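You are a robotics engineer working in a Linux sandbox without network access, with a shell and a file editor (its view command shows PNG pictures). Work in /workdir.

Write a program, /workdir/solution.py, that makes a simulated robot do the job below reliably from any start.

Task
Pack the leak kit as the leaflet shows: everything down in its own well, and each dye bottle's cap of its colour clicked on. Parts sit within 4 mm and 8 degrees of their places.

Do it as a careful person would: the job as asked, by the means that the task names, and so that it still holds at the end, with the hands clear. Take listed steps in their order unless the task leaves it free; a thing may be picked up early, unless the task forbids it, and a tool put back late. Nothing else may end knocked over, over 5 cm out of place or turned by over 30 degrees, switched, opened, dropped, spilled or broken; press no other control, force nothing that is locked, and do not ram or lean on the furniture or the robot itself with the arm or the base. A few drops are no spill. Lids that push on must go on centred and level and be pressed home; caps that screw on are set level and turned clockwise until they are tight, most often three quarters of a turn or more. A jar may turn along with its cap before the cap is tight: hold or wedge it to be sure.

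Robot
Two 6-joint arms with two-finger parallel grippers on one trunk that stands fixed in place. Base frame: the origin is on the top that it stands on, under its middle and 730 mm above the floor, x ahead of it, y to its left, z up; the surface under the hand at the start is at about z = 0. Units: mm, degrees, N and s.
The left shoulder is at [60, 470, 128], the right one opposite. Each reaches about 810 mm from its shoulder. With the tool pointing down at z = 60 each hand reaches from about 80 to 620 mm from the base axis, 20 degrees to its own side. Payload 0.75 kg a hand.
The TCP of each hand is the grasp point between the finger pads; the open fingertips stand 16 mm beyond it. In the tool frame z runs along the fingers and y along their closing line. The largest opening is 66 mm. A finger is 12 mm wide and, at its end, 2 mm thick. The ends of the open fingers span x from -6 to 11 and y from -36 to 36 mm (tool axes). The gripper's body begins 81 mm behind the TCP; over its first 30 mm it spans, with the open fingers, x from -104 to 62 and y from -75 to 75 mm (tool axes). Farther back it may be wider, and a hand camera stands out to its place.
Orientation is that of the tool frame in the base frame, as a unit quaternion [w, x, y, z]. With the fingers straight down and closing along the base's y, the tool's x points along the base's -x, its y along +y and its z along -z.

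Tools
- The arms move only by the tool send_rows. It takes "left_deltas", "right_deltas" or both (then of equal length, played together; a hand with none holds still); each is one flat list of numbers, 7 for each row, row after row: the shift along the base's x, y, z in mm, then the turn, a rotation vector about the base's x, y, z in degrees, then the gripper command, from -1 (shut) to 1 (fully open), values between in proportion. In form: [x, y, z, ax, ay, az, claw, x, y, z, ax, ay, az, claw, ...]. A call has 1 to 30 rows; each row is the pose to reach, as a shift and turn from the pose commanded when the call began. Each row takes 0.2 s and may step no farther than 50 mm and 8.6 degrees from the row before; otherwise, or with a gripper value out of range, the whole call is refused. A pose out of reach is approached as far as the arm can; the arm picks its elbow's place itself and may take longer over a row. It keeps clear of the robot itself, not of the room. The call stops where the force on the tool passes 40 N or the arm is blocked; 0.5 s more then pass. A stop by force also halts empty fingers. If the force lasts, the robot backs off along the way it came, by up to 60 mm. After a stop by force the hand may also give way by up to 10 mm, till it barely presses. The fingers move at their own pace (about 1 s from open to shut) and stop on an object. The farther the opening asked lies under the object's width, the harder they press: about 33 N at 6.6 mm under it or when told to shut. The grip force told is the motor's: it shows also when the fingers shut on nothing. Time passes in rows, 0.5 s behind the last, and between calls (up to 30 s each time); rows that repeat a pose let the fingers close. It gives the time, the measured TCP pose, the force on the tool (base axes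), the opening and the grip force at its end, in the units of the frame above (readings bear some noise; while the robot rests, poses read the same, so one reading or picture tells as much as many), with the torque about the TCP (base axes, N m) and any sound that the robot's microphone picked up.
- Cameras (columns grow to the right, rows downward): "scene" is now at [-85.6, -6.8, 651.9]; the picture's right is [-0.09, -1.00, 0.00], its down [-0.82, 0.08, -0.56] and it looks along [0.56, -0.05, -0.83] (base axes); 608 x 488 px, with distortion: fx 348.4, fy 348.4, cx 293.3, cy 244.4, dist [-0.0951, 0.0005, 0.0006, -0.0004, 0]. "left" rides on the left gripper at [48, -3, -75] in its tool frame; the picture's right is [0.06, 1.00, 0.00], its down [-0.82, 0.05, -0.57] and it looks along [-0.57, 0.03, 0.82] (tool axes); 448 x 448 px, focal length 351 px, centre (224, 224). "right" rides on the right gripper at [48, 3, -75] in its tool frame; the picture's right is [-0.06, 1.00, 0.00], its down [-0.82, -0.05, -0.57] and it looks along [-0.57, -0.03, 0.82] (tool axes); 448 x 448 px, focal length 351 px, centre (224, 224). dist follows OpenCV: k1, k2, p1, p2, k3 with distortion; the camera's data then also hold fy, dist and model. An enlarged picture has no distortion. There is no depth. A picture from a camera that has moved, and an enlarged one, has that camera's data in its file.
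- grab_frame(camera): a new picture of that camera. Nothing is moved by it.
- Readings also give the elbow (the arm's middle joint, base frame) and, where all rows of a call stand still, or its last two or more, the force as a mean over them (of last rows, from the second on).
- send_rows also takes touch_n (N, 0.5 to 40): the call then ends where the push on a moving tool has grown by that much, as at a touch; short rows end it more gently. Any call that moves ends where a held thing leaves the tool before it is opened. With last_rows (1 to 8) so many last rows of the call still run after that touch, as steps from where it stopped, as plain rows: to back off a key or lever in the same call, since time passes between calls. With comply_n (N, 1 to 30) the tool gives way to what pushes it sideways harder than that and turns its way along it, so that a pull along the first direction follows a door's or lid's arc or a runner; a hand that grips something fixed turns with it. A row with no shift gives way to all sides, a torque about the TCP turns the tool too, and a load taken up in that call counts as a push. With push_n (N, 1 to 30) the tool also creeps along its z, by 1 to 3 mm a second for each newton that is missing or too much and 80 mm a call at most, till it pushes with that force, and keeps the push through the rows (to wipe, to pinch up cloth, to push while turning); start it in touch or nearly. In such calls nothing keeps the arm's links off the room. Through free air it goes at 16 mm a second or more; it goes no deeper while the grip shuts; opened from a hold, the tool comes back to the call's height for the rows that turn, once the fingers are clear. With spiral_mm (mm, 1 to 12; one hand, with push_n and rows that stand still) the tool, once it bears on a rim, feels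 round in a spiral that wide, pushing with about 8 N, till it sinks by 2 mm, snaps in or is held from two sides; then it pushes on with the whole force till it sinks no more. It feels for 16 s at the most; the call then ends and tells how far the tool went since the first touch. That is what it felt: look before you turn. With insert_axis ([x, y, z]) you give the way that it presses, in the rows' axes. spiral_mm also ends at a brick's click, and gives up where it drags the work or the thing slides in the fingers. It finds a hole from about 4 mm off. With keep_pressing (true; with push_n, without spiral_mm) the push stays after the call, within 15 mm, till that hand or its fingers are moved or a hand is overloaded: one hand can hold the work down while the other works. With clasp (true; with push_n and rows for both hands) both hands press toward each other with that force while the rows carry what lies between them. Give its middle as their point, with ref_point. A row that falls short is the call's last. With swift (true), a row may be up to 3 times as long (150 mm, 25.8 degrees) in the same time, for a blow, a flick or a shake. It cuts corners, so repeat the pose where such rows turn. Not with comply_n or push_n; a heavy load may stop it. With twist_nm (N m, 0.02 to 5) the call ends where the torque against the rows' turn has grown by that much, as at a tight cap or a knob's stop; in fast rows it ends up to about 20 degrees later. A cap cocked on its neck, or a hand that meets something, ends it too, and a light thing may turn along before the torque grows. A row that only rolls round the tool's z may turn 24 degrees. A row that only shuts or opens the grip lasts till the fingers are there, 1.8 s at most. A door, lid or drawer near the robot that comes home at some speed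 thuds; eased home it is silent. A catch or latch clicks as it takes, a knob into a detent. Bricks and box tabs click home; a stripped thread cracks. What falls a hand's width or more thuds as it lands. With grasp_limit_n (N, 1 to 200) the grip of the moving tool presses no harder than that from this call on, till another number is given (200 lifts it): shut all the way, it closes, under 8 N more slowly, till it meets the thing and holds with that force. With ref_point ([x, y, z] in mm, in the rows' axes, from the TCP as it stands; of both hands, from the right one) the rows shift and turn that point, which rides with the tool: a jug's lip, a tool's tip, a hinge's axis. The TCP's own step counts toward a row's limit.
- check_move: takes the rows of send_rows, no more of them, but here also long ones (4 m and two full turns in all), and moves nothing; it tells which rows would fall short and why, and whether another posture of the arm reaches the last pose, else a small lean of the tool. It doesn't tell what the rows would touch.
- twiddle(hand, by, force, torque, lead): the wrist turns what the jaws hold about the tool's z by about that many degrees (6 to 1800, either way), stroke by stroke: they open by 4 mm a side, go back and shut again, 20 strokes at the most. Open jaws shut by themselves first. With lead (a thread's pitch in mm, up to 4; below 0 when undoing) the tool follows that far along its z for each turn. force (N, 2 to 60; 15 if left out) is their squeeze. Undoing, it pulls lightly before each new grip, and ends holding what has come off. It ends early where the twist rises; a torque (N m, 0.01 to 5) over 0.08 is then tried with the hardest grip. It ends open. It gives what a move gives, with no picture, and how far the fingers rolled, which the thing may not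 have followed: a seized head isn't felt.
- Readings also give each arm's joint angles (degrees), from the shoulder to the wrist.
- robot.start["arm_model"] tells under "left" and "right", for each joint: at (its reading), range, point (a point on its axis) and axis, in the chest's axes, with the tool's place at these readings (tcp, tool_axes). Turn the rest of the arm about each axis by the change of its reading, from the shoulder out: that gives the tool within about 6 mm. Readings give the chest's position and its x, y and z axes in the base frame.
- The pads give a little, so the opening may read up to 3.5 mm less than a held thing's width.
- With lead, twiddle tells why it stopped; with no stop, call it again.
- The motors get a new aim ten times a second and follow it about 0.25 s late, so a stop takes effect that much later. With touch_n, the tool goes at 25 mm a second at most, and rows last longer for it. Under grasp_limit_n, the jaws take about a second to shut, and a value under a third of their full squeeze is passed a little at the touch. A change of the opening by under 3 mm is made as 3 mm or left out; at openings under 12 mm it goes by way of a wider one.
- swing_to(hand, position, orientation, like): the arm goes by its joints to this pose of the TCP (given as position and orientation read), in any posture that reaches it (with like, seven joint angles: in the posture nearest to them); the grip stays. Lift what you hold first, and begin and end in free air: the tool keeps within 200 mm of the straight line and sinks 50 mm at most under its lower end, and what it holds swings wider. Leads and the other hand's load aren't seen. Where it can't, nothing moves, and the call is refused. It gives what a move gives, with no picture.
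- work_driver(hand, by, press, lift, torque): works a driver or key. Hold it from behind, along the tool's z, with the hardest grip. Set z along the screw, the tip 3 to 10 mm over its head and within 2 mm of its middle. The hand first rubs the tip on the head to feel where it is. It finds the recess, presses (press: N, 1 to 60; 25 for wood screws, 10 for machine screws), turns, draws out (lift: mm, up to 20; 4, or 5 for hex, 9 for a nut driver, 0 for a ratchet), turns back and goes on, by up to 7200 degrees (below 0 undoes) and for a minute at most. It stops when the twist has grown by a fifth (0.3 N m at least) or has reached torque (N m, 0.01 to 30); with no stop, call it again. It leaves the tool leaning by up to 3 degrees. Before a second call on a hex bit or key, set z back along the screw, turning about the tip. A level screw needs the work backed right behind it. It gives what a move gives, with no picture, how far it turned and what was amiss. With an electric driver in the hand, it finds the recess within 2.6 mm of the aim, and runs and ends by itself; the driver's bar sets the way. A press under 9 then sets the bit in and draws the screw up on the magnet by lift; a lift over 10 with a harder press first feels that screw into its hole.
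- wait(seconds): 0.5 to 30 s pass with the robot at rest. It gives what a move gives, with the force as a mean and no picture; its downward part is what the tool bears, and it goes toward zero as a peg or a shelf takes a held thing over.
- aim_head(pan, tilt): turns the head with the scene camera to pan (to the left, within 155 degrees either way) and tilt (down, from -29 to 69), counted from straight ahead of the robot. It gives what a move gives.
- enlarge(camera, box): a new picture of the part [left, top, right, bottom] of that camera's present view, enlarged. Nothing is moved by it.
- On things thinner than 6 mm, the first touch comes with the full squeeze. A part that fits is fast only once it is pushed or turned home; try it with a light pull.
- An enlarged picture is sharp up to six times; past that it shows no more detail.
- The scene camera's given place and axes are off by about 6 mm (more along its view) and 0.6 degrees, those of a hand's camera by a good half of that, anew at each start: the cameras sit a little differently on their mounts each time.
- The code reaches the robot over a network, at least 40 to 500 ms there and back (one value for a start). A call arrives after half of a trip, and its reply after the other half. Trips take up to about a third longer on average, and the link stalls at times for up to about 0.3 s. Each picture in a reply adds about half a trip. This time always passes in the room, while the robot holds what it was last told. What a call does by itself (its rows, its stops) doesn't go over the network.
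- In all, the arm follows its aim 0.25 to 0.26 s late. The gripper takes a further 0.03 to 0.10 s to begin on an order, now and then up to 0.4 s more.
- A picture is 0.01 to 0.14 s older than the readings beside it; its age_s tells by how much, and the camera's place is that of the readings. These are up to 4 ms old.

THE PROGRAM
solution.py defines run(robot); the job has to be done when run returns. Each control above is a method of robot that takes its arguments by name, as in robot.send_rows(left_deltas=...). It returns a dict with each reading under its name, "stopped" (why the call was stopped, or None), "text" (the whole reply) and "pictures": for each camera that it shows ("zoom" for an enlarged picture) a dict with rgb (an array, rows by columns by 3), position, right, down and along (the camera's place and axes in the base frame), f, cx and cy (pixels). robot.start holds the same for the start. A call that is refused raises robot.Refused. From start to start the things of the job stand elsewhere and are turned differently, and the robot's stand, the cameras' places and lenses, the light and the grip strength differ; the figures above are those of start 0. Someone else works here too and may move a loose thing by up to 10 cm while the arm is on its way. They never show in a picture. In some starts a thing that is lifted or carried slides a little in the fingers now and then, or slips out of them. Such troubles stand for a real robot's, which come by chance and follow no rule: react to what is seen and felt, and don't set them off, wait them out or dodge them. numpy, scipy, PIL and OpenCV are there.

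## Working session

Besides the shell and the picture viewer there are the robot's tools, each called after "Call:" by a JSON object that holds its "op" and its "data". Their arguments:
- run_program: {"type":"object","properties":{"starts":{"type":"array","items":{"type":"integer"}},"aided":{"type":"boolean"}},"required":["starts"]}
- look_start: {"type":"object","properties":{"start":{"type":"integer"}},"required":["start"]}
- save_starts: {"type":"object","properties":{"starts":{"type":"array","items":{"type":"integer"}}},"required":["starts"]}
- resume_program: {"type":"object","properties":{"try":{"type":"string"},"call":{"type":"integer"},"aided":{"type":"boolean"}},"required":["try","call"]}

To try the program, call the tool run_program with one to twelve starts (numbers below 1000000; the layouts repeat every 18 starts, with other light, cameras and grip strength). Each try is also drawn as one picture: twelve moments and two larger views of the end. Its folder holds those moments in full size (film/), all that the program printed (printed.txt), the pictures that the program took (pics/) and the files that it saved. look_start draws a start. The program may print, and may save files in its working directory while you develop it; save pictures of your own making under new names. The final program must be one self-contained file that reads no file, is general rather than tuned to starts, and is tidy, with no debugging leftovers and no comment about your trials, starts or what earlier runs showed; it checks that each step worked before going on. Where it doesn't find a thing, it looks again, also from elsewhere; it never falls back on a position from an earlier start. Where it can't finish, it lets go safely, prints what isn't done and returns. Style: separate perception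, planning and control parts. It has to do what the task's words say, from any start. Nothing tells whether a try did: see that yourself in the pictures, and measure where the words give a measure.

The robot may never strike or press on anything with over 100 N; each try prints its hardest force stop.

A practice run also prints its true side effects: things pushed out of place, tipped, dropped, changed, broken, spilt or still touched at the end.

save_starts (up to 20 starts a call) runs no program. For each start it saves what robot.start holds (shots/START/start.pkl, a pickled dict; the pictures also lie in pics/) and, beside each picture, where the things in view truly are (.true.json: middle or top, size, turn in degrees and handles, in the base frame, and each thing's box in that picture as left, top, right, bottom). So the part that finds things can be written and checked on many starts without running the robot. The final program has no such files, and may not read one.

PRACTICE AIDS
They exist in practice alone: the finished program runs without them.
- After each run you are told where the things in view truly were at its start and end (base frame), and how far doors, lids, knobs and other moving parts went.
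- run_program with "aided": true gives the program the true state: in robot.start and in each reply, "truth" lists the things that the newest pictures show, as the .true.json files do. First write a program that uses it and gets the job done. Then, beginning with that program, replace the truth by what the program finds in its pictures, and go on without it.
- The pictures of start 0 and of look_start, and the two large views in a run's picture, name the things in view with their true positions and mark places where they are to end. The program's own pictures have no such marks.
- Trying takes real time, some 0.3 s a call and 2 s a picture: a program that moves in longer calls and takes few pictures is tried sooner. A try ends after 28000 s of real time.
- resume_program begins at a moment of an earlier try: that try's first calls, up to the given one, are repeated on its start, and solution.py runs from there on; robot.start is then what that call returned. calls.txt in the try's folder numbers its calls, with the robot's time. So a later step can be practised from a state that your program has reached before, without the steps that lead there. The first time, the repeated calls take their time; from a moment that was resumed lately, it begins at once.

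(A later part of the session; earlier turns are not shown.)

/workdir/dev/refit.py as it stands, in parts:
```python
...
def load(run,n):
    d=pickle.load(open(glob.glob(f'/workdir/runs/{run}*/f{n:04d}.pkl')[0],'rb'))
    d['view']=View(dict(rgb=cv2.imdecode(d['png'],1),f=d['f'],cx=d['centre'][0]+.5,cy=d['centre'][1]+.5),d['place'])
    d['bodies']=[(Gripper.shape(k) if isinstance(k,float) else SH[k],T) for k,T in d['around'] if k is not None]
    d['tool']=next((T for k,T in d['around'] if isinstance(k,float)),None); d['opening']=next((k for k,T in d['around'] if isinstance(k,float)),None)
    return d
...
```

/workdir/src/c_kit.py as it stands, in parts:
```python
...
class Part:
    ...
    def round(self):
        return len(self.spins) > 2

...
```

Call:
{"op": "run_program", "data": {"starts": [112,113,114,115,116,117], "aided": false}}

```text
start 112: the program ran to its end; ended at 1513 s after 1031 calls; force stops 0; side effects: none; picture: runs/035_start112/film.png
truly, at the start (base frame, mm): widest drain bung middle [484.0, 331.0, 37.0], turned -87.0 degrees; wide drain bung middle [429.0, -282.0, 37.0], turned 95.0 degrees; narrow drain bung middle [475.0, 235.0, 37.0], turned -96.0 degrees; narrowest drain bung middle [582.0, -474.0, 37.0], turned 55.0 degrees; dye bottle middle [383.0, 329.0, 48.0], turned 54.0 degrees; dye bottle middle [307.0, -331.0, 14.0], turned 102.0 degrees; dye bottle middle [334.0, 177.0, 36.0], turned 136.0 degrees; sniffer bell middle [573.0, -354.0, 38.0], turned 142.0 degrees; pressure gauge middle [667.0, -471.0, 25.0], turned 151.0 degrees; smoke pellet pack middle [628.0, 308.0, 30.0], turned 41.0 degrees; purple torch middle [655.0, -210.0, 31.0], turned 90.0 degrees; long listening rod middle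 [655.0, -55.0, 26.0], turned 90.0 degrees; short listening rod middle [655.0, 100.0, 26.0], turned 90.0 degrees; bottle cap middle [690.0, -87.0, 22.0], turned 33.0 degrees; bottle cap middle [712.0, 193.0, 21.0], turned 156.0 degrees; bottle cap middle [493.0, -346.0, 22.0], turned -20.0 degrees
truly, at the end (base frame, mm): widest drain bung middle [422.0, -187.0, 50.0], turned -88.0 degrees; wide drain bung middle [422.0, -122.0, 49.0], turned -94.0 degrees; narrow drain bung middle [423.0, -63.0, 50.0], turned -90.0 degrees; narrowest drain bung middle [422.0, -16.0, 49.0], turned 92.0 degrees; dye bottle middle [488.0, -196.0, 56.0], turned -154.0 degrees; dye bottle middle [488.0, -145.0, 56.0], turned -65.0 degrees; dye bottle middle [487.0, -94.0, 56.0], turned -104.0 degrees; sniffer bell middle [423.0, 44.0, 52.0], turned -83.0 degrees; pressure gauge middle [487.0, -25.0, 40.0], turned 90.0 degrees; smoke pellet pack middle [487.0, 54.0, 42.0], turned 90.0 degrees; purple torch middle [549.0, -156.0, 41.0], turned 90.0 degrees; long listening rod middle [534.0, -1.0, 41.0], turned 90.0 degrees; short listening rod middle [565.0, 1.0, 41.0], turned 90.0 degrees; bottle cap middle [488.0, -196.0, 88.0], turned -70.0 degrees; bottle cap middle [488.0, -145.0, 88.0], turned 8.0 degrees; bottle cap middle [487.0, -94.0, 88.0], turned -152.0 degrees
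setback: it is not where it was
The kit is packed.

start 113: the program ran to its end; ended at 1640 s after 939 calls; force stops 0; side effects: none; picture: runs/035_start113/film.png
truly, at the start (base frame, mm): widest drain bung middle [525.0, 381.0, 37.0], turned 117.0 degrees; wide drain bung middle [426.0, -314.0, 37.0], turned -119.0 degrees; narrow drain bung middle [482.0, 262.0, 37.0], turned -62.0 degrees; dye bottle middle [643.0, 312.0, 48.0], turned 3.0 degrees; dye bottle middle [329.0, -320.0, 36.0], turned 74.0 degrees; dye bottle middle [379.0, 277.0, 48.0], turned 10.0 degrees; sniffer bell middle [703.0, -374.0, 38.0], turned -140.0 degrees; pressure gauge middle [488.0, -412.0, 25.0], turned 41.0 degrees; smoke pellet pack middle [451.0, 382.0, 30.0], turned 45.0 degrees; purple torch middle [655.0, -160.0, 31.0], turned 90.0 degrees; long listening rod middle [655.0, -5.0, 26.0], turned 90.0 degrees; short listening rod middle [655.0, 150.0, 26.0], turned 90.0 degrees; bottle cap middle [565.0, -337.0, 22.0], turned -100.0 degrees; bottle cap middle [582.0, 211.0, 22.0], turned -46.0 degrees; bottle cap middle [545.0, -253.0, 22.0], turned -110.0 degrees; leaflet middle [211.0, -52.0, 133.0], turned 86.0 degrees
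truly, at the end (base frame, mm): widest drain bung middle [424.0, -137.0, 49.0], turned -89.0 degrees; wide drain bung middle [423.0, -72.0, 49.0], turned -89.0 degrees; narrow drain bung middle [424.0, -14.0, 49.0], turned 91.0 degrees; narrowest drain bung middle [423.0, 31.0, 51.0], turned -88.0 degrees; dye bottle middle [487.0, -146.0, 56.0], turned 66.0 degrees; dye bottle middle [488.0, -95.0, 56.0], turned -31.0 degrees; dye bottle middle [487.0, -46.0, 56.0], turned 100.0 degrees; sniffer bell middle [422.0, 94.0, 52.0], turned -20.0 degrees; pressure gauge middle [488.0, 23.0, 40.0], turned 90.0 degrees; smoke pellet pack middle [488.0, 102.0, 42.0], turned -91.0 degrees; purple torch middle [546.0, -106.0, 41.0], turned 90.0 degrees; long listening rod middle [535.0, 49.0, 41.0], turned 90.0 degrees; short listening rod middle [566.0, 50.0, 41.0], turned 90.0 degrees; bottle cap middle [487.0, -146.0, 88.0], turned 179.0 degrees; bottle cap middle [488.0, -95.0, 88.0], turned 104.0 degrees; bottle cap middle [487.0, -46.0, 88.0], turned -180.0 degrees
setback: it does not come up
setback: it does not come up
setback: the fingers are blocked
The kit is packed.

start 114: the program ran to its end; ended at 940 s after 695 calls; force stops 0; side effects: none; picture: runs/035_start114/film.png
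truly, at the start (base frame, mm): widest drain bung middle [547.0, 277.0, 37.0], turned -162.0 degrees; wide drain bung middle [283.0, -246.0, 25.0], turned 160.0 degrees; narrow drain bung middle [278.0, 337.0, 25.0], turned -156.0 degrees; narrowest drain bung middle [448.0, -355.0, 37.0], turned 101.0 degrees; dye bottle middle [645.0, 399.0, 48.0], turned -81.0 degrees; dye bottle middle [395.0, -183.0, 48.0], turned -91.0 degrees; dye bottle middle [385.0, 332.0, 48.0], turned -137.0 degrees; sniffer bell middle [366.0, -368.0, 38.0], turned -17.0 degrees; pressure gauge middle [548.0, -273.0, 25.0], turned 16.0 degrees; smoke pellet pack middle [474.0, 368.0, 30.0], turned -61.0 degrees; purple torch middle [605.0, -110.0, 31.0], turned 90.0 degrees; long listening rod middle [605.0, 45.0, 26.0], turned 90.0 degrees; short listening rod middle [606.0, 200.0, 26.0], turned 90.0 degrees; bottle cap middle [614.0, -355.0, 22.0], turned 66.0 degrees; bottle cap middle [612.0, 351.0, 22.0], turned 175.0 degrees; bottle cap middle [619.0, -207.0, 22.0], turned -104.0 degrees
truly, at the end (base frame, mm): widest drain bung middle [371.0, -87.0, 49.0], turned 88.0 degrees; wide drain bung middle [373.0, -22.0, 49.0], turned -90.0 degrees; narrow drain bung middle [374.0, 35.0, 49.0], turned -90.0 degrees; narrowest drain bung middle [373.0, 81.0, 49.0], turned -90.0 degrees; dye bottle middle [438.0, -97.0, 56.0], turned -81.0 degrees; dye bottle middle [438.0, -46.0, 56.0], turned -152.0 degrees; dye bottle middle [437.0, 4.0, 56.0], turned -91.0 degrees; sniffer bell middle [373.0, 145.0, 52.0], turned 118.0 degrees; pressure gauge middle [437.0, 73.0, 40.0], turned 90.0 degrees; smoke pellet pack middle [438.0, 153.0, 42.0], turned -92.0 degrees; purple torch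 middle [499.0, -56.0, 41.0], turned 90.0 degrees; long listening rod middle [484.0, 99.0, 41.0], turned 90.0 degrees; short listening rod middle [515.0, 99.0, 41.0], turned 90.0 degrees; bottle cap middle [438.0, -97.0, 88.0], turned -72.0 degrees; bottle cap middle [438.0, -46.0, 88.0], turned 103.0 degrees; bottle cap middle [437.0, 4.0, 88.0], turned -161.0 degrees
The kit is packed.

start 115: the program ran to its end; ended at 2463 s after 1432 calls; force stops 0; side effects: none; picture: runs/035_start115/film.png
truly, at the start (base frame, mm): widest drain bung middle [638.0, 416.0, 37.0], turned -55.0 degrees; wide drain bung middle [282.0, -174.0, 28.0], turned 146.0 degrees; narrow drain bung middle [309.0, 353.0, 37.0], turned 11.0 degrees; narrowest drain bung middle [595.0, -172.0, 37.0], turned 7.0 degrees; dye bottle middle [465.0, 386.0, 48.0], turned 21.0 degrees; dye bottle middle [364.0, -115.0, 48.0], turned 46.0 degrees; dye bottle middle [422.0, 281.0, 48.0], turned 124.0 degrees; sniffer bell middle [323.0, -294.0, 38.0], turned -24.0 degrees; pressure gauge middle [545.0, -312.0, 25.0], turned 175.0 degrees; smoke pellet pack middle [492.0, 471.0, 30.0], turned -6.0 degrees; purple torch middle [605.0, -60.0, 31.0], turned 90.0 degrees; long listening rod middle [605.0, 95.0, 26.0], turned 90.0 degrees; short listening rod middle [606.0, 250.0, 26.0], turned 90.0 degrees; bottle cap middle [638.0, -314.0, 22.0], turned 159.0 degrees; bottle cap middle [650.0, 347.0, 22.0], turned 119.0 degrees; bottle cap middle [391.0, -301.0, 22.0], turned -164.0 degrees
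truly, at the end (base frame, mm): widest drain bung middle [374.0, -36.0, 49.0], turned 91.0 degrees; wide drain bung middle [374.0, 29.0, 49.0], turned 88.0 degrees; narrow drain bung middle [371.0, 86.0, 49.0], turned 89.0 degrees; narrowest drain bung middle [373.0, 133.0, 49.0], turned -88.0 degrees; dye bottle middle [438.0, -43.0, 56.0], turned -7.0 degrees; dye bottle middle [437.0, 4.0, 56.0], turned 16.0 degrees; dye bottle middle [437.0, 56.0, 56.0], turned 164.0 degrees; sniffer bell middle [373.0, 196.0, 52.0], turned -84.0 degrees; pressure gauge middle [439.0, 125.0, 40.0], turned 92.0 degrees; smoke pellet pack middle [438.0, 204.0, 42.0], turned -91.0 degrees; purple torch middle [499.0, -6.0, 41.0], turned 90.0 degrees; long listening rod middle [485.0, 151.0, 41.0], turned 90.0 degrees; short listening rod middle [513.0, 149.0, 41.0], turned 90.0 degrees; bottle cap middle [438.0, -43.0, 88.0], turned -118.0 degrees; bottle cap middle [437.0, 4.0, 88.0], turned 136.0 degrees; bottle cap middle [437.0, 56.0, 88.0], turned -164.0 degrees
setback: the fingers did not close on it
setback: it does not go in
setback: the arm did not arrive
setback: the fingers did not close on it
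setback: the fingers did not close on it
setback: the fingers did not close on it
setback: the fingers did not close on it
setback: the pose of the narrowest bung is in doubt
setback: the fingers did not close on it
setback: the pose of the narrowest bung is in doubt
setback: the fingers did not close on it
setback: the fingers did not close on it
setback: the fingers did not close on it
setback: the arm did not arrive
setback: the arm did not arrive
setback: the fingers did not close on it
setback: the fingers did not close on it
setback: the fingers did not close on it
setback: the fingers did not close on it
setback: it is not where it was
The kit is packed.

start 116: the program ran to its end; ended at 1082 s after 787 calls; force stops 0; side effects: none; picture: runs/035_start116/film.png
truly, at the start (base frame, mm): widest drain bung middle [602.0, 290.0, 37.0], turned 56.0 degrees; wide drain bung middle [362.0, -226.0, 37.0], turned 140.0 degrees; narrow drain bung middle [397.0, 179.0, 37.0], turned 108.0 degrees; narrowest drain bung middle [575.0, -427.0, 37.0], turned 25.0 degrees; dye bottle middle [547.0, 219.0, 48.0], turned 112.0 degrees; dye bottle middle [339.0, -291.0, 48.0], turned 45.0 degrees; dye bottle middle [275.0, 226.0, 36.0], turned -124.0 degrees; sniffer bell middle [438.0, -418.0, 38.0], turned 85.0 degrees; pressure gauge middle [467.0, -320.0, 25.0], turned 0.0 degrees; smoke pellet pack middle [568.0, 373.0, 30.0], turned -21.0 degrees; purple torch middle [605.0, -160.0, 31.0], turned 90.0 degrees; long listening rod middle [605.0, -5.0, 26.0], turned 90.0 degrees; short listening rod middle [605.0, 150.0, 26.0], turned 90.0 degrees; bottle cap middle [577.0, -238.0, 22.0], turned -92.0 degrees; bottle cap middle [552.0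, 176.0, 22.0], turned -179.0 degrees; bottle cap middle [551.0, -291.0, 22.0], turned 28.0 degrees
truly, at the end (base frame, mm): widest drain bung middle [373.0, -136.0, 50.0], turned -90.0 degrees; wide drain bung middle [373.0, -71.0, 50.0], turned -89.0 degrees; narrow drain bung middle [371.0, -14.0, 49.0], turned -90.0 degrees; narrowest drain bung middle [372.0, 34.0, 49.0], turned 89.0 degrees; dye bottle middle [438.0, -145.0, 56.0], turned -128.0 degrees; dye bottle middle [437.0, -95.0, 56.0], turned -14.0 degrees; dye bottle middle [436.0, -45.0, 56.0], turned -35.0 degrees; sniffer bell middle [372.0, 96.0, 52.0], turned 85.0 degrees; pressure gauge middle [439.0, 27.0, 40.0], turned 90.0 degrees; smoke pellet pack middle [439.0, 104.0, 42.0], turned -89.0 degrees; purple torch middle [496.0, -106.0, 41.0], turned 90.0 degrees; long listening rod middle [485.0, 50.0, 41.0], turned 90.0 degrees; short listening rod middle [516.0, 49.0, 41.0], turned 91.0 degrees; bottle cap middle [438.0, -145.0, 88.0], turned -105.0 degrees; bottle cap middle [437.0, -95.0, 88.0], turned 155.0 degrees; bottle cap middle [436.0, -45.0, 88.0], turned -119.0 degrees
The kit is packed.

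start 117: the program ran to its end; ended at 1398 s after 1047 calls; force stops 0; side effects: none; picture: runs/035_start117/film.png
truly, at the start (base frame, mm): widest drain bung middle [340.0, 323.0, 37.0], turned -10.0 degrees; wide drain bung middle [282.0, -374.0, 25.0], turned 63.0 degrees; narrow drain bung middle [416.0, 154.0, 37.0], turned -135.0 degrees; narrowest drain bung middle [488.0, -442.0, 37.0], turned -89.0 degrees; dye bottle middle [444.0, 223.0, 48.0], turned 56.0 degrees; dye bottle middle [414.0, -368.0, 48.0], turned 75.0 degrees; dye bottle middle [257.0, 182.0, 14.0], turned -88.0 degrees; sniffer bell middle [609.0, -395.0, 38.0], turned 86.0 degrees; pressure gauge middle [453.0, -288.0, 25.0], turned -144.0 degrees; smoke pellet pack middle [504.0, 152.0, 30.0], turned -178.0 degrees; purple torch middle [605.0, -210.0, 31.0], turned 90.0 degrees; long listening rod middle [605.0, -55.0, 26.0], turned 90.0 degrees; short listening rod middle [605.0, 100.0, 26.0], turned 90.0 degrees; bottle cap middle [572.0, -124.0, 22.0], turned -66.0 degrees; bottle cap middle [564.0, -54.0, 22.0], turned 137.0 degrees; bottle cap middle [574.0, -475.0, 22.0], turned 27.0 degrees
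truly, at the end (base frame, mm): widest drain bung middle [374.0, -186.0, 49.0], turned -85.0 degrees; wide drain bung middle [373.0, -122.0, 51.0], turned -90.0 degrees; narrow drain bung middle [374.0, -64.0, 49.0], turned 86.0 degrees; narrowest drain bung middle [373.0, -16.0, 49.0], turned -90.0 degrees; dye bottle middle [438.0, -195.0, 56.0], turned -35.0 degrees; dye bottle middle [438.0, -145.0, 56.0], turned 13.0 degrees; dye bottle middle [438.0, -95.0, 56.0], turned 58.0 degrees; sniffer bell middle [374.0, 45.0, 52.0], turned -4.0 degrees; pressure gauge middle [438.0, -26.0, 40.0], turned 89.0 degrees; smoke pellet pack middle [438.0, 53.0, 42.0], turned -90.0 degrees; purple torch middle [500.0, -155.0, 41.0], turned 90.0 degrees; long listening rod middle [484.0, 0.0, 41.0], turned 90.0 degrees; short listening rod middle [516.0, 0.0, 41.0], turned 90.0 degrees; bottle cap middle [438.0, -195.0, 88.0], turned -167.0 degrees; bottle cap middle [438.0, -145.0, 88.0], turned 74.0 degrees; bottle cap middle [438.0, -95.0, 88.0], turned -134.0 degrees
setback: it is not where it was
The kit is packed.
```

```bash
cd /workdir; cat > dev/v.py <<'E'
import glob,cv2,numpy as np,json,re,sys
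k=115; run=f'/workdir/runs/035_start{k}'
fs=sorted(glob.glob(run+'/pics/*.png'),key=lambda f:int(f.split('/')[-1].split('_')[0]))
t=[f.split('/')[-1][:-4] for f in fs]; s=''.join('z' if 'zoom' in x else x.split('_')[1][0] for x in t)
print(' '.join('%s:%s'%(t[m.start()].split('_')[0],m[0][0]+str(len(m[0]))) for m in re.finditer(r'(.)\1*',s) if m.start()>30))
z=[f for f in fs if 'zoom' in f]; J=[json.load(open(f[:-4]+'.json')) for f in z]
import collections; c=collections.Counter((round(j['f']),round(j['cx'])) for j in J).most_common(3); print(c)
key=sorted(c,key=lambda x:x[0][1])[1][0]; mid=[f for f,j in zip(z,J) if (round(j['f']),round(j['cx']))==key]; print(len(mid))
ims=[]
for f in mid:
    im=cv2.imread(f)[60:360,80:560]; im=cv2.resize(im,(240,150),interpolation=cv2.INTER_AREA); cv2.putText(im,f.split('/')[-1].split('_')[0],(3,14),0,.5,(255,255,255),2); ims.append(im)
ims+=[ims[0]*0]*(-len(ims)%7); cv2.imwrite('/workdir/tmp/m.png',np.vstack([np.hstack(ims[i:i+7]) for i in range(0,len(ims),7)]))
E
cd dev; timeout 100 python3 v.py
```

```text
060:r7 080:z3 088:l6 115:z3 122:r7 158:z4 165:r7 196:z4 204:l7 244:z4 251:r2 263:z3 269:r22 384:z3 389:r4 407:z3 414:r3 425:z3 430:r3 443:z3 449:r3 464:z3 469:r3 476:z3 483:r2 492:z3 498:r3 505:z3 511:r2 521:z3 527:r3 542:z3 548:r2 559:z3 567:l11 614:z4 620:r12 673:z4 679:r7 707:z4 713:l7 761:z4 767:l8 826:z4 832:r7 872:z4 878:l7 908:z4 914:r7 944:z4 950:l6 972:z3 978:r8 1010:z4 1016:r8 1050:z3 1058:l7 1085:z3 1092:r7 1125:z7 1134:r10 1183:z3 1189:r3 1201:z3 1206:r3 1224:z3 1229:r3 1241:z3 1247:r3 1258:z3 1263:r1 1264:z6 1274:l5 1286:z6 1294:l5 1309:r10 1349:z3 1355:r6 1383:z3 1388:r7 1430:z4 1436:l4 1467:z4 1473:l4 1501:z5
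[((801, 75), 44), ((818, 387), 44), ((779, 646), 44)]
44
```

View /workdir/tmp/m.png

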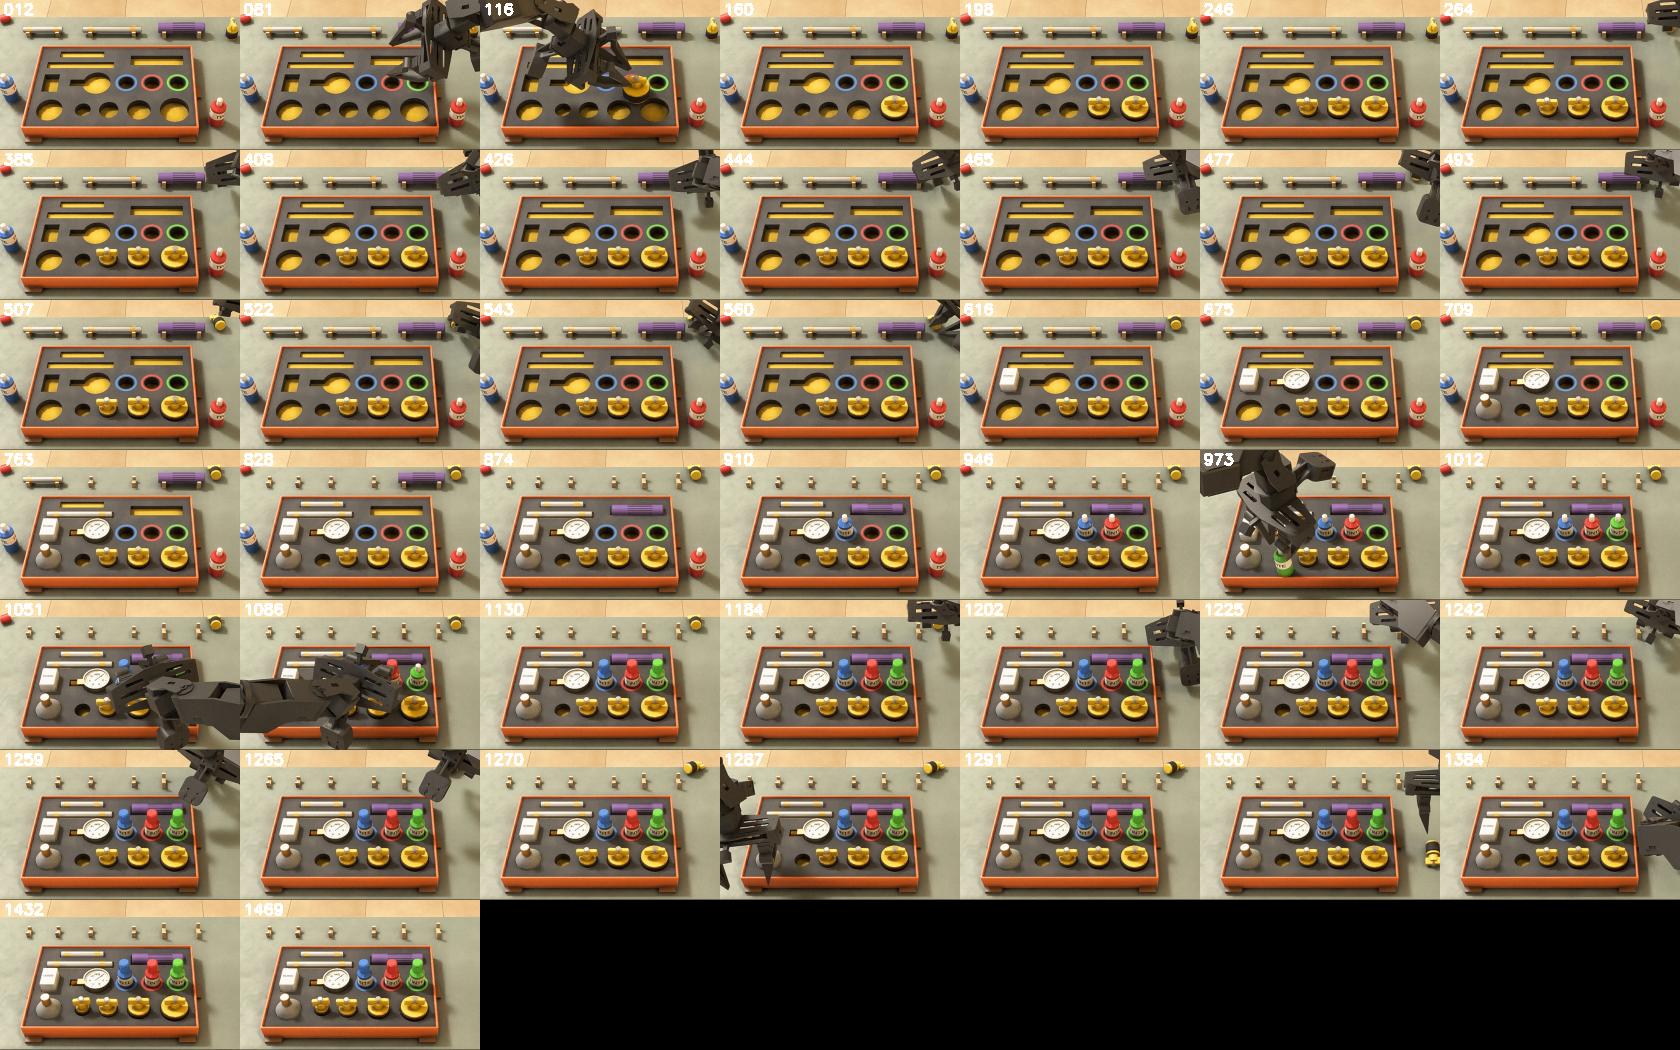

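```bash
cd /workdir; cat > dev/v.py <<'E'
import glob,cv2,numpy as np,json,re,sys
run='/workdir/runs/035_start115'
fs=sorted(glob.glob(run+'/pics/*_right.png'),key=lambda f:int(f.split('/')[-1].split('_')[0])); num=lambda f:int(f.split('/')[-1].split('_')[0])
fs=[f for f in fs if 250<num(f)<560]; print([num(f) for f in fs])
pick=fs[:7]+fs[7:22:4]+fs[22:29]+fs[29::3][:6]
ims=[]
for f in pick:
    im=cv2.resize(cv2.imread(f),(300,300),interpolation=cv2.INTER_AREA); cv2.putText(im,str(num(f)),(3,16),0,.6,(255,255,255),2); ims.append(im)
ims+=[ims[0]*0]*(-len(ims)%6); cv2.imwrite('/workdir/tmp/m.png',np.vstack([np.hstack(ims[i:i+6]) for i in range(0,len(ims),6)]))
E
cd dev; timeout 100 python3 v.py; sed -n 160,172p ../runs/032_start58/log.txt | cut -c1-150; grep -h "did not close" -B8 ../runs/0{23,24,31,32}_*/log.txt | grep "TAKE" | cut -c1-110
```

```text
[251, 253, 269, 273, 275, 281, 285, 291, 293, 300, 304, 312, 319, 324, 329, 335, 340, 348, 350, 356, 359, 369, 372, 378, 389, 394, 397, 399, 414, 417, 419, 430, 434, 436, 449, 452, 455, 469, 472, 475, 483, 485, 498, 501, 504, 511, 513, 527, 530, 532, 548, 550]
 359 #224 TAKE narrowest bung right [ 573.  -463.8   36.9] tilt 40 w 17.00 q [-12.7  29.   91.5  44.4  52.9 -97.1]
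 366 #227    fit narrowest bung d88 q0.83/238 [ 0.4  1.1 -0.2  0.4  0.1  0.5]
 369 #229    fit narrowest bung d89 q0.85/228 [-0.1 -0.3  0.2 -0.  -0.1 -0.4]
 372 #231    line [-0.2 -0.7  0.2 -0.  -0.2] -> [-0.3  0.2  0.6  0.2 -0.6] h7 1
 373 #232    lower [ 0.2 -0.3 -0.4 -0.8 -0.2  0.7] 1
 375 #233    grip 0.00 -> 0.00 24.20
 376 #234    grip 28.00 -> 27.90 0.10
 376 #234 SETBACK the fingers did not close on it
 376 #237 TAKE narrowest bung right [ 573.3 -463.    36.9] tilt 30 w 17.00 q [-9.8 29.3 87.2 30.5 54.7 95.6]
 387 #241    fit narrowest bung d90 q0.11/192 [ 2.2  0.   0.   0.1 -0.  31.3]
 387 #241    fit narrowest bung d91 q0.09/173 [ 1.7 -1.7 -0.1  1.9 -5.   1.8]
 387 #241 NEAR narrowest bung d92 q0.65/214
 387 #241    fit narrowest bung d93 q0.65/217 [ 0.   0.  -0.1 -2.6 -3.1 -0.3]
 219 #160 TAKE wide bung right [ 201.9 -514.9   20.8] tilt 45 w 42.00 q [-18.6  11.4 132.8  -1.1  81.1 -12. ]
 233 #172 TAKE wide bung right [ 200.5 -513.7   22.2] tilt 45 w 42.00 q [-11.1  10.2 134.3  -6.2  80.4   5.7]
 263 #197 TAKE wide bung right [ 201.3 -514.7   22.5] tilt 47 w 42.00 q [-20.7  11.8 132.4   0.   83.5 164.8]
 286 #212 TAKE wide bung right [ 201. -515.   23.] tilt 52 w 42.00 q [-26.6  16.2 129.8   4.5  86.1 -29.4]
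 359 #224 TAKE narrowest bung right [ 573.  -463.8   36.9] tilt 40 w 17.00 q [-12.7  29.   91.5  44.4  52.9 -9
 387 #241 TAKE narrowest bung right [ 585.3 -449.8   25.8] tilt 45 w 17.00 q [ -12.    29.2   99.3   58.1   42
```

View /workdir/tmp/m.png

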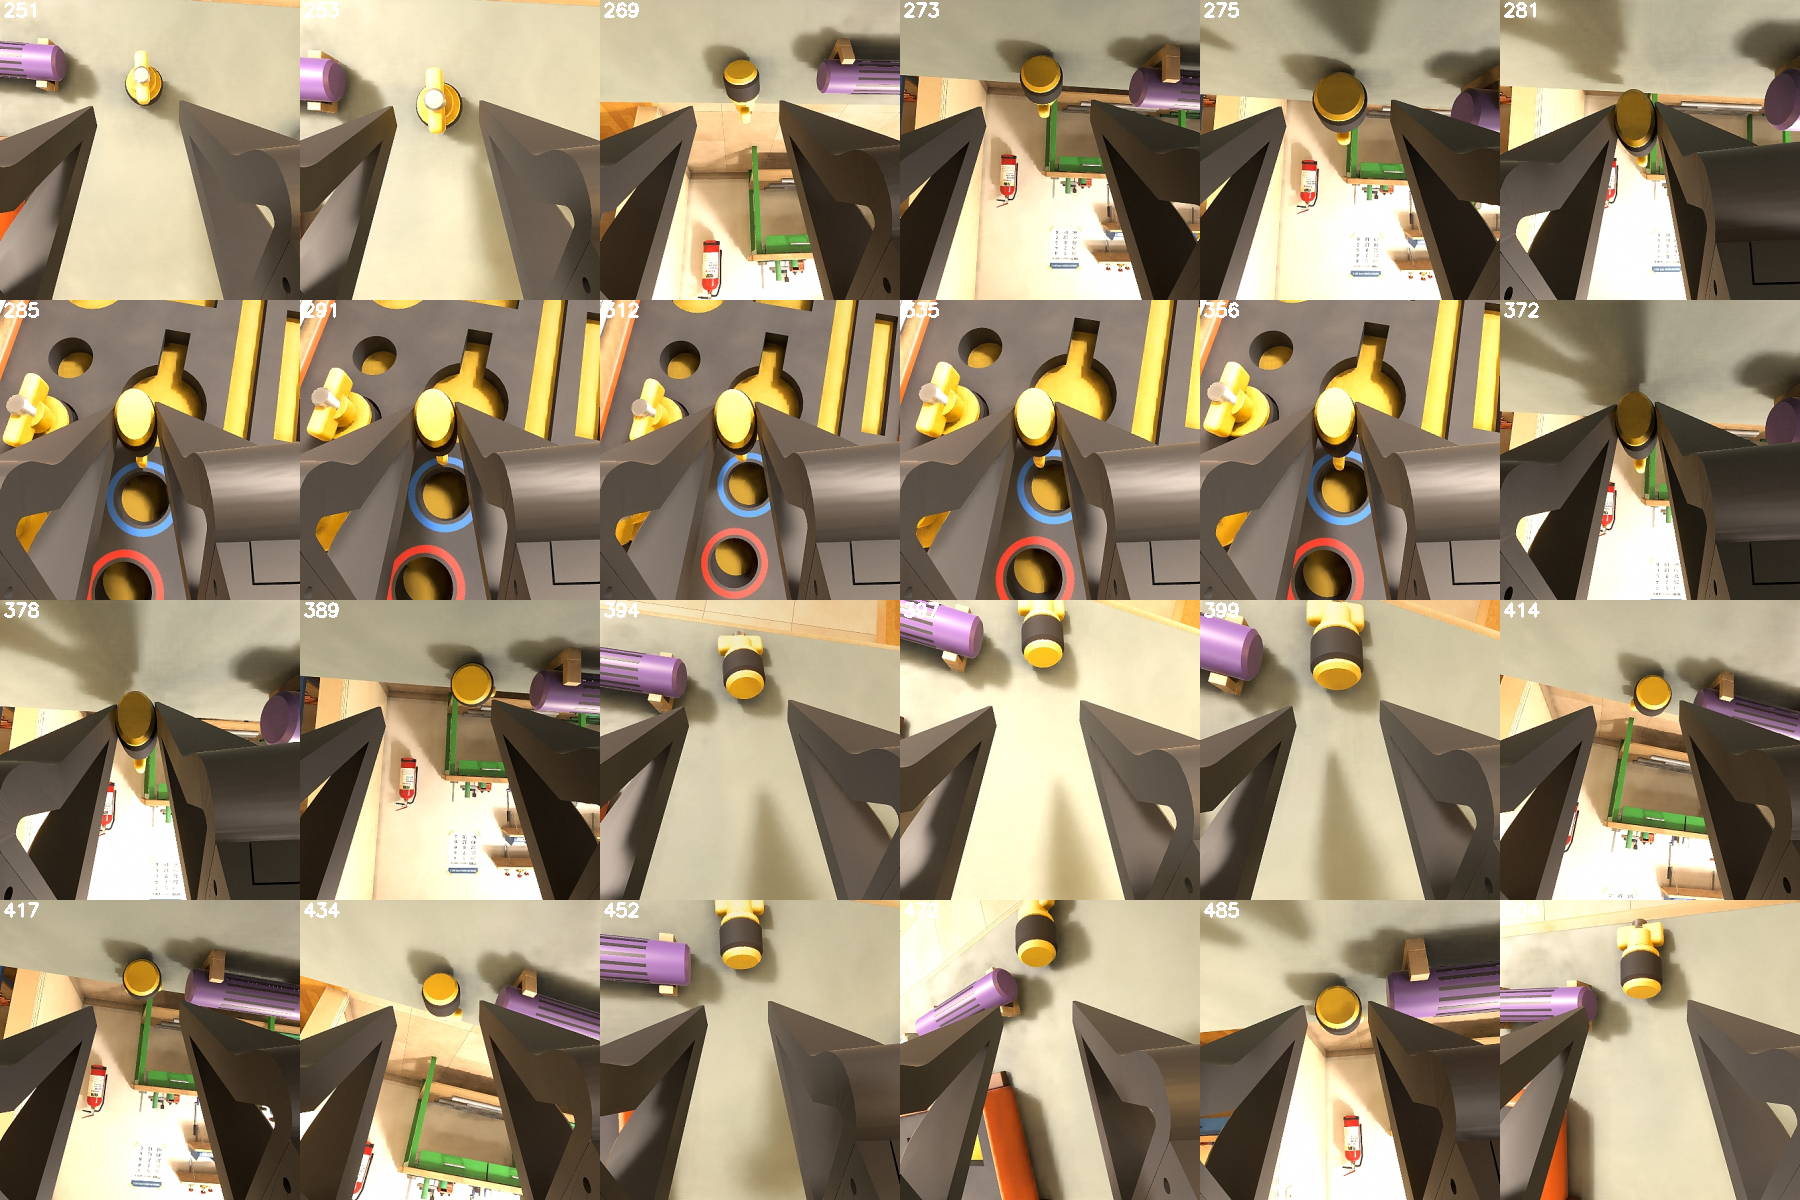

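```bash
cd /workdir && ls && cmp solution.py tmp/sol_034.py && wc -l src/*.py
```

```text
build.sh
dev
pics
runs
shots
solution.py
src
start0
tmp
   104 src/a_geom.py
   276 src/b_solids.py
   354 src/c_kit.py
   225 src/d_vision.py
   378 src/d_wsearch.py
   121 src/e_kin.py
   317 src/f_plan.py
   218 src/g_arm.py
   407 src/h_hand.py
   175 src/i_job.py
  2575 total
```

```bash
cd /workdir && cat src/i_job.py
```

```text
# ======================================================================================
# The job: the leaflet's steps, with a check after each part and a way back from setbacks
# ======================================================================================

class Packer:
    def __init__(self, robot):
        self.world, self.moves_left = World(), 80
        self.finder = Finder(self.world, Overview(robot, self.arms))
        self.hands = {name: Hand(robot, name, self.finder) for name in ('left', 'right')}
        self.planner = Planner(self.world, {name: hand.space for name, hand in self.hands.items()})

    def attempt(self, step, *arguments, tries=1):
        """Runs a step; after a setback, brings the hands to order. Tells whether the step ran through."""
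        for _ in range(tries):
            try:
                step(*arguments)
                return True
            except Setback as setback:
                print('setback:', setback)
            for hand in 2 * list(self.hands.values()):
                with suppress(Setback):
                    hand.recover()
        return False

    def arms(self):
        return [body for hand in self.hands.values() for body in hand.outline()]

    def holder(self):
        return next((hand for hand in self.hands.values() if hand.part), None)

    def use(self, name):
        """The hand of this name, the other one being out of its way."""
        for other, hand in self.hands.items():
            if other != name:
                hand.park()
        return self.hands[name]

    def park(self):
        for hand in self.hands.values():
            hand.park()

    def prepare(self):
        """Finds everything, and calibrates the arms."""
        for hand in self.hands.values():
            if not hand.kin.sightings:
                hand.swing_out()
        if self.world.leaflet is None and not self.finder.find_workplace():
            raise Setback('the case or the leaflet is not found')
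        self.survey(thorough=False, hopeful=True)
        for name in self.hands:
            if not self.use(name).calibrate():
                raise Setback(f'the {name} hand does not see the case')

    def survey(self, thorough, hopeful):
        """Looks from the head for the parts that are missing, with the hands out of the way."""
        self.park()
        for part in self.finder.inventory(self.finder.panorama(), thorough, hopeful):
            self.finder.inspect(part)

    def scout(self, part):
        """Looks for a part from the hands."""
        places, chances = self.finder.hideouts()
        for name in self.hands:
            for view in self.use(name).scout(places, chances):
                if part in self.finder.inventory([view], True):
                    return

    def locate(self, part):
        """Checks that the loose parts still lie where they did, and looks for those that don't: from the head, and
        for the part that is wanted now also from the hands."""
        self.finder.review([other for other in self.world.parts if other.pose is not None and not other.packed])
        if self.world.missing():
            self.survey(thorough=True, hopeful=False)
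        if part.pose is None:
            self.scout(part)
        if part.pose is None:
            self.survey(thorough=True, hopeful=True)
        part.searches = part.searches + 1 if part.pose is None else 0
        if part.pose is None:
            raise Setback(f'the {part.name} is not found')

    def judge(self, hand, part):
        """Looks how a part lies: from the hand where it is and, if that is at its well, also from the head."""
        world, view = self.world, hand.register(part.centre())
        if hand.see(part, view, 4):
            if part.bottle is None and world.near_seat(part, 8, 12, 30):
                hand.park()
                self.finder.triangulate(part, view)
                world.note_lean(part)
            world.settle(part)

    def examine(self, part):
        """The same from the nearer hand, sent there for the purpose."""
        hand = self.use('left' if part.centre()[1] > 0 else 'right')
        hand.overlook(part)
        self.judge(hand, part)

    def advance(self, part):
        """Takes a part one move nearer to being packed."""
        self.locate(part)
        part.clicked = part.clicked and self.world.near_seat(part, 4, 4, 12)
        if part.clicked:
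            return self.world.settle(part)
        if part.last is not None and part.bottle is None and self.world.near_seat(part, 6, 6, 12):
            return self.examine(part)
        for _ in range(3):
            part.steady.add(part.present_rest())
            usual = self.planner.pressing_move if self.world.lodged(part) else self.planner.first_move
            first = usual(part) or not part.cramped and self.planner.makeshift_move(part)
            if not first:
                return self.dislodge(part)
            hand = self.use(first[0])
            if hand.grasp(part, *first[1:]):
                if self.world.lodged(part):
                    hand.press_on()
                    return self.judge(hand, part)
                hand.lift()
                return self.deliver(hand)
        raise Setback(f'the pose of the {part.name} is in doubt')

    def dislodge(self, part):
        """Rolls a part that no hand can take into the open, once it has been looked at closely."""
        move, part.cramped = part.last is None and self.planner.rolling_move(part), False
        if not move:
            return self.examine(part)
        hand = self.use(move[0])
        hand.roll(part, *move[1:])
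        self.judge(hand, part)

    def deliver(self, hand, aside=False):
        """Carries the held part to its seat or to a stopover, and looks how it lies there."""
        part = hand.part
        for _ in range(4):
            move = self.planner.next_move(part, hand.arm.name, hand.held_grasp(), aside)
            if hand.put_back() if move.arm is None else hand.set_down(move):
                return self.judge(hand, part)
        raise Setback(f'the {part.name} keeps shifting in the fingers')

    def free_hands(self):
        """Sets down what a hand still holds after a setback."""
        for step in (lambda hand: self.deliver(hand, aside=True), Hand.put_back, Hand.abandon, Hand.let_go):
            if self.holder():
                self.attempt(step, self.holder())

    def pack(self, part):
        """Works on a part till it is packed, or has been tried often enough, or is nowhere to be found."""
        for _ in range(12):
            if part.packed or not self.moves_left or part.bottle and not part.bottle.packed:
                break
            self.moves_left -= 1
            self.attempt(self.advance, part)
            self.free_hands()
            if part.searches > 1:
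                break

    def check(self):
        """Looks over the packed parts with the hands clear, and takes those that seem amiss as not packed."""
        self.park()
        self.finder.audit()


def run(robot):
    packer = Packer(robot)
    parts = list(packer.world.parts)
    if packer.attempt(packer.prepare, tries=2):
        for _ in range(3):
            for part in parts:
                packer.pack(part)
            done = [part.packed for part in parts]
            if packer.attempt(packer.check, tries=3) and all(part.packed for part in parts) or not any(done):
                break
    left = [part.name for part in parts if not part.packed]
    print('Not packed: ' + ', '.join(left) if left else 'The kit is packed.')
```

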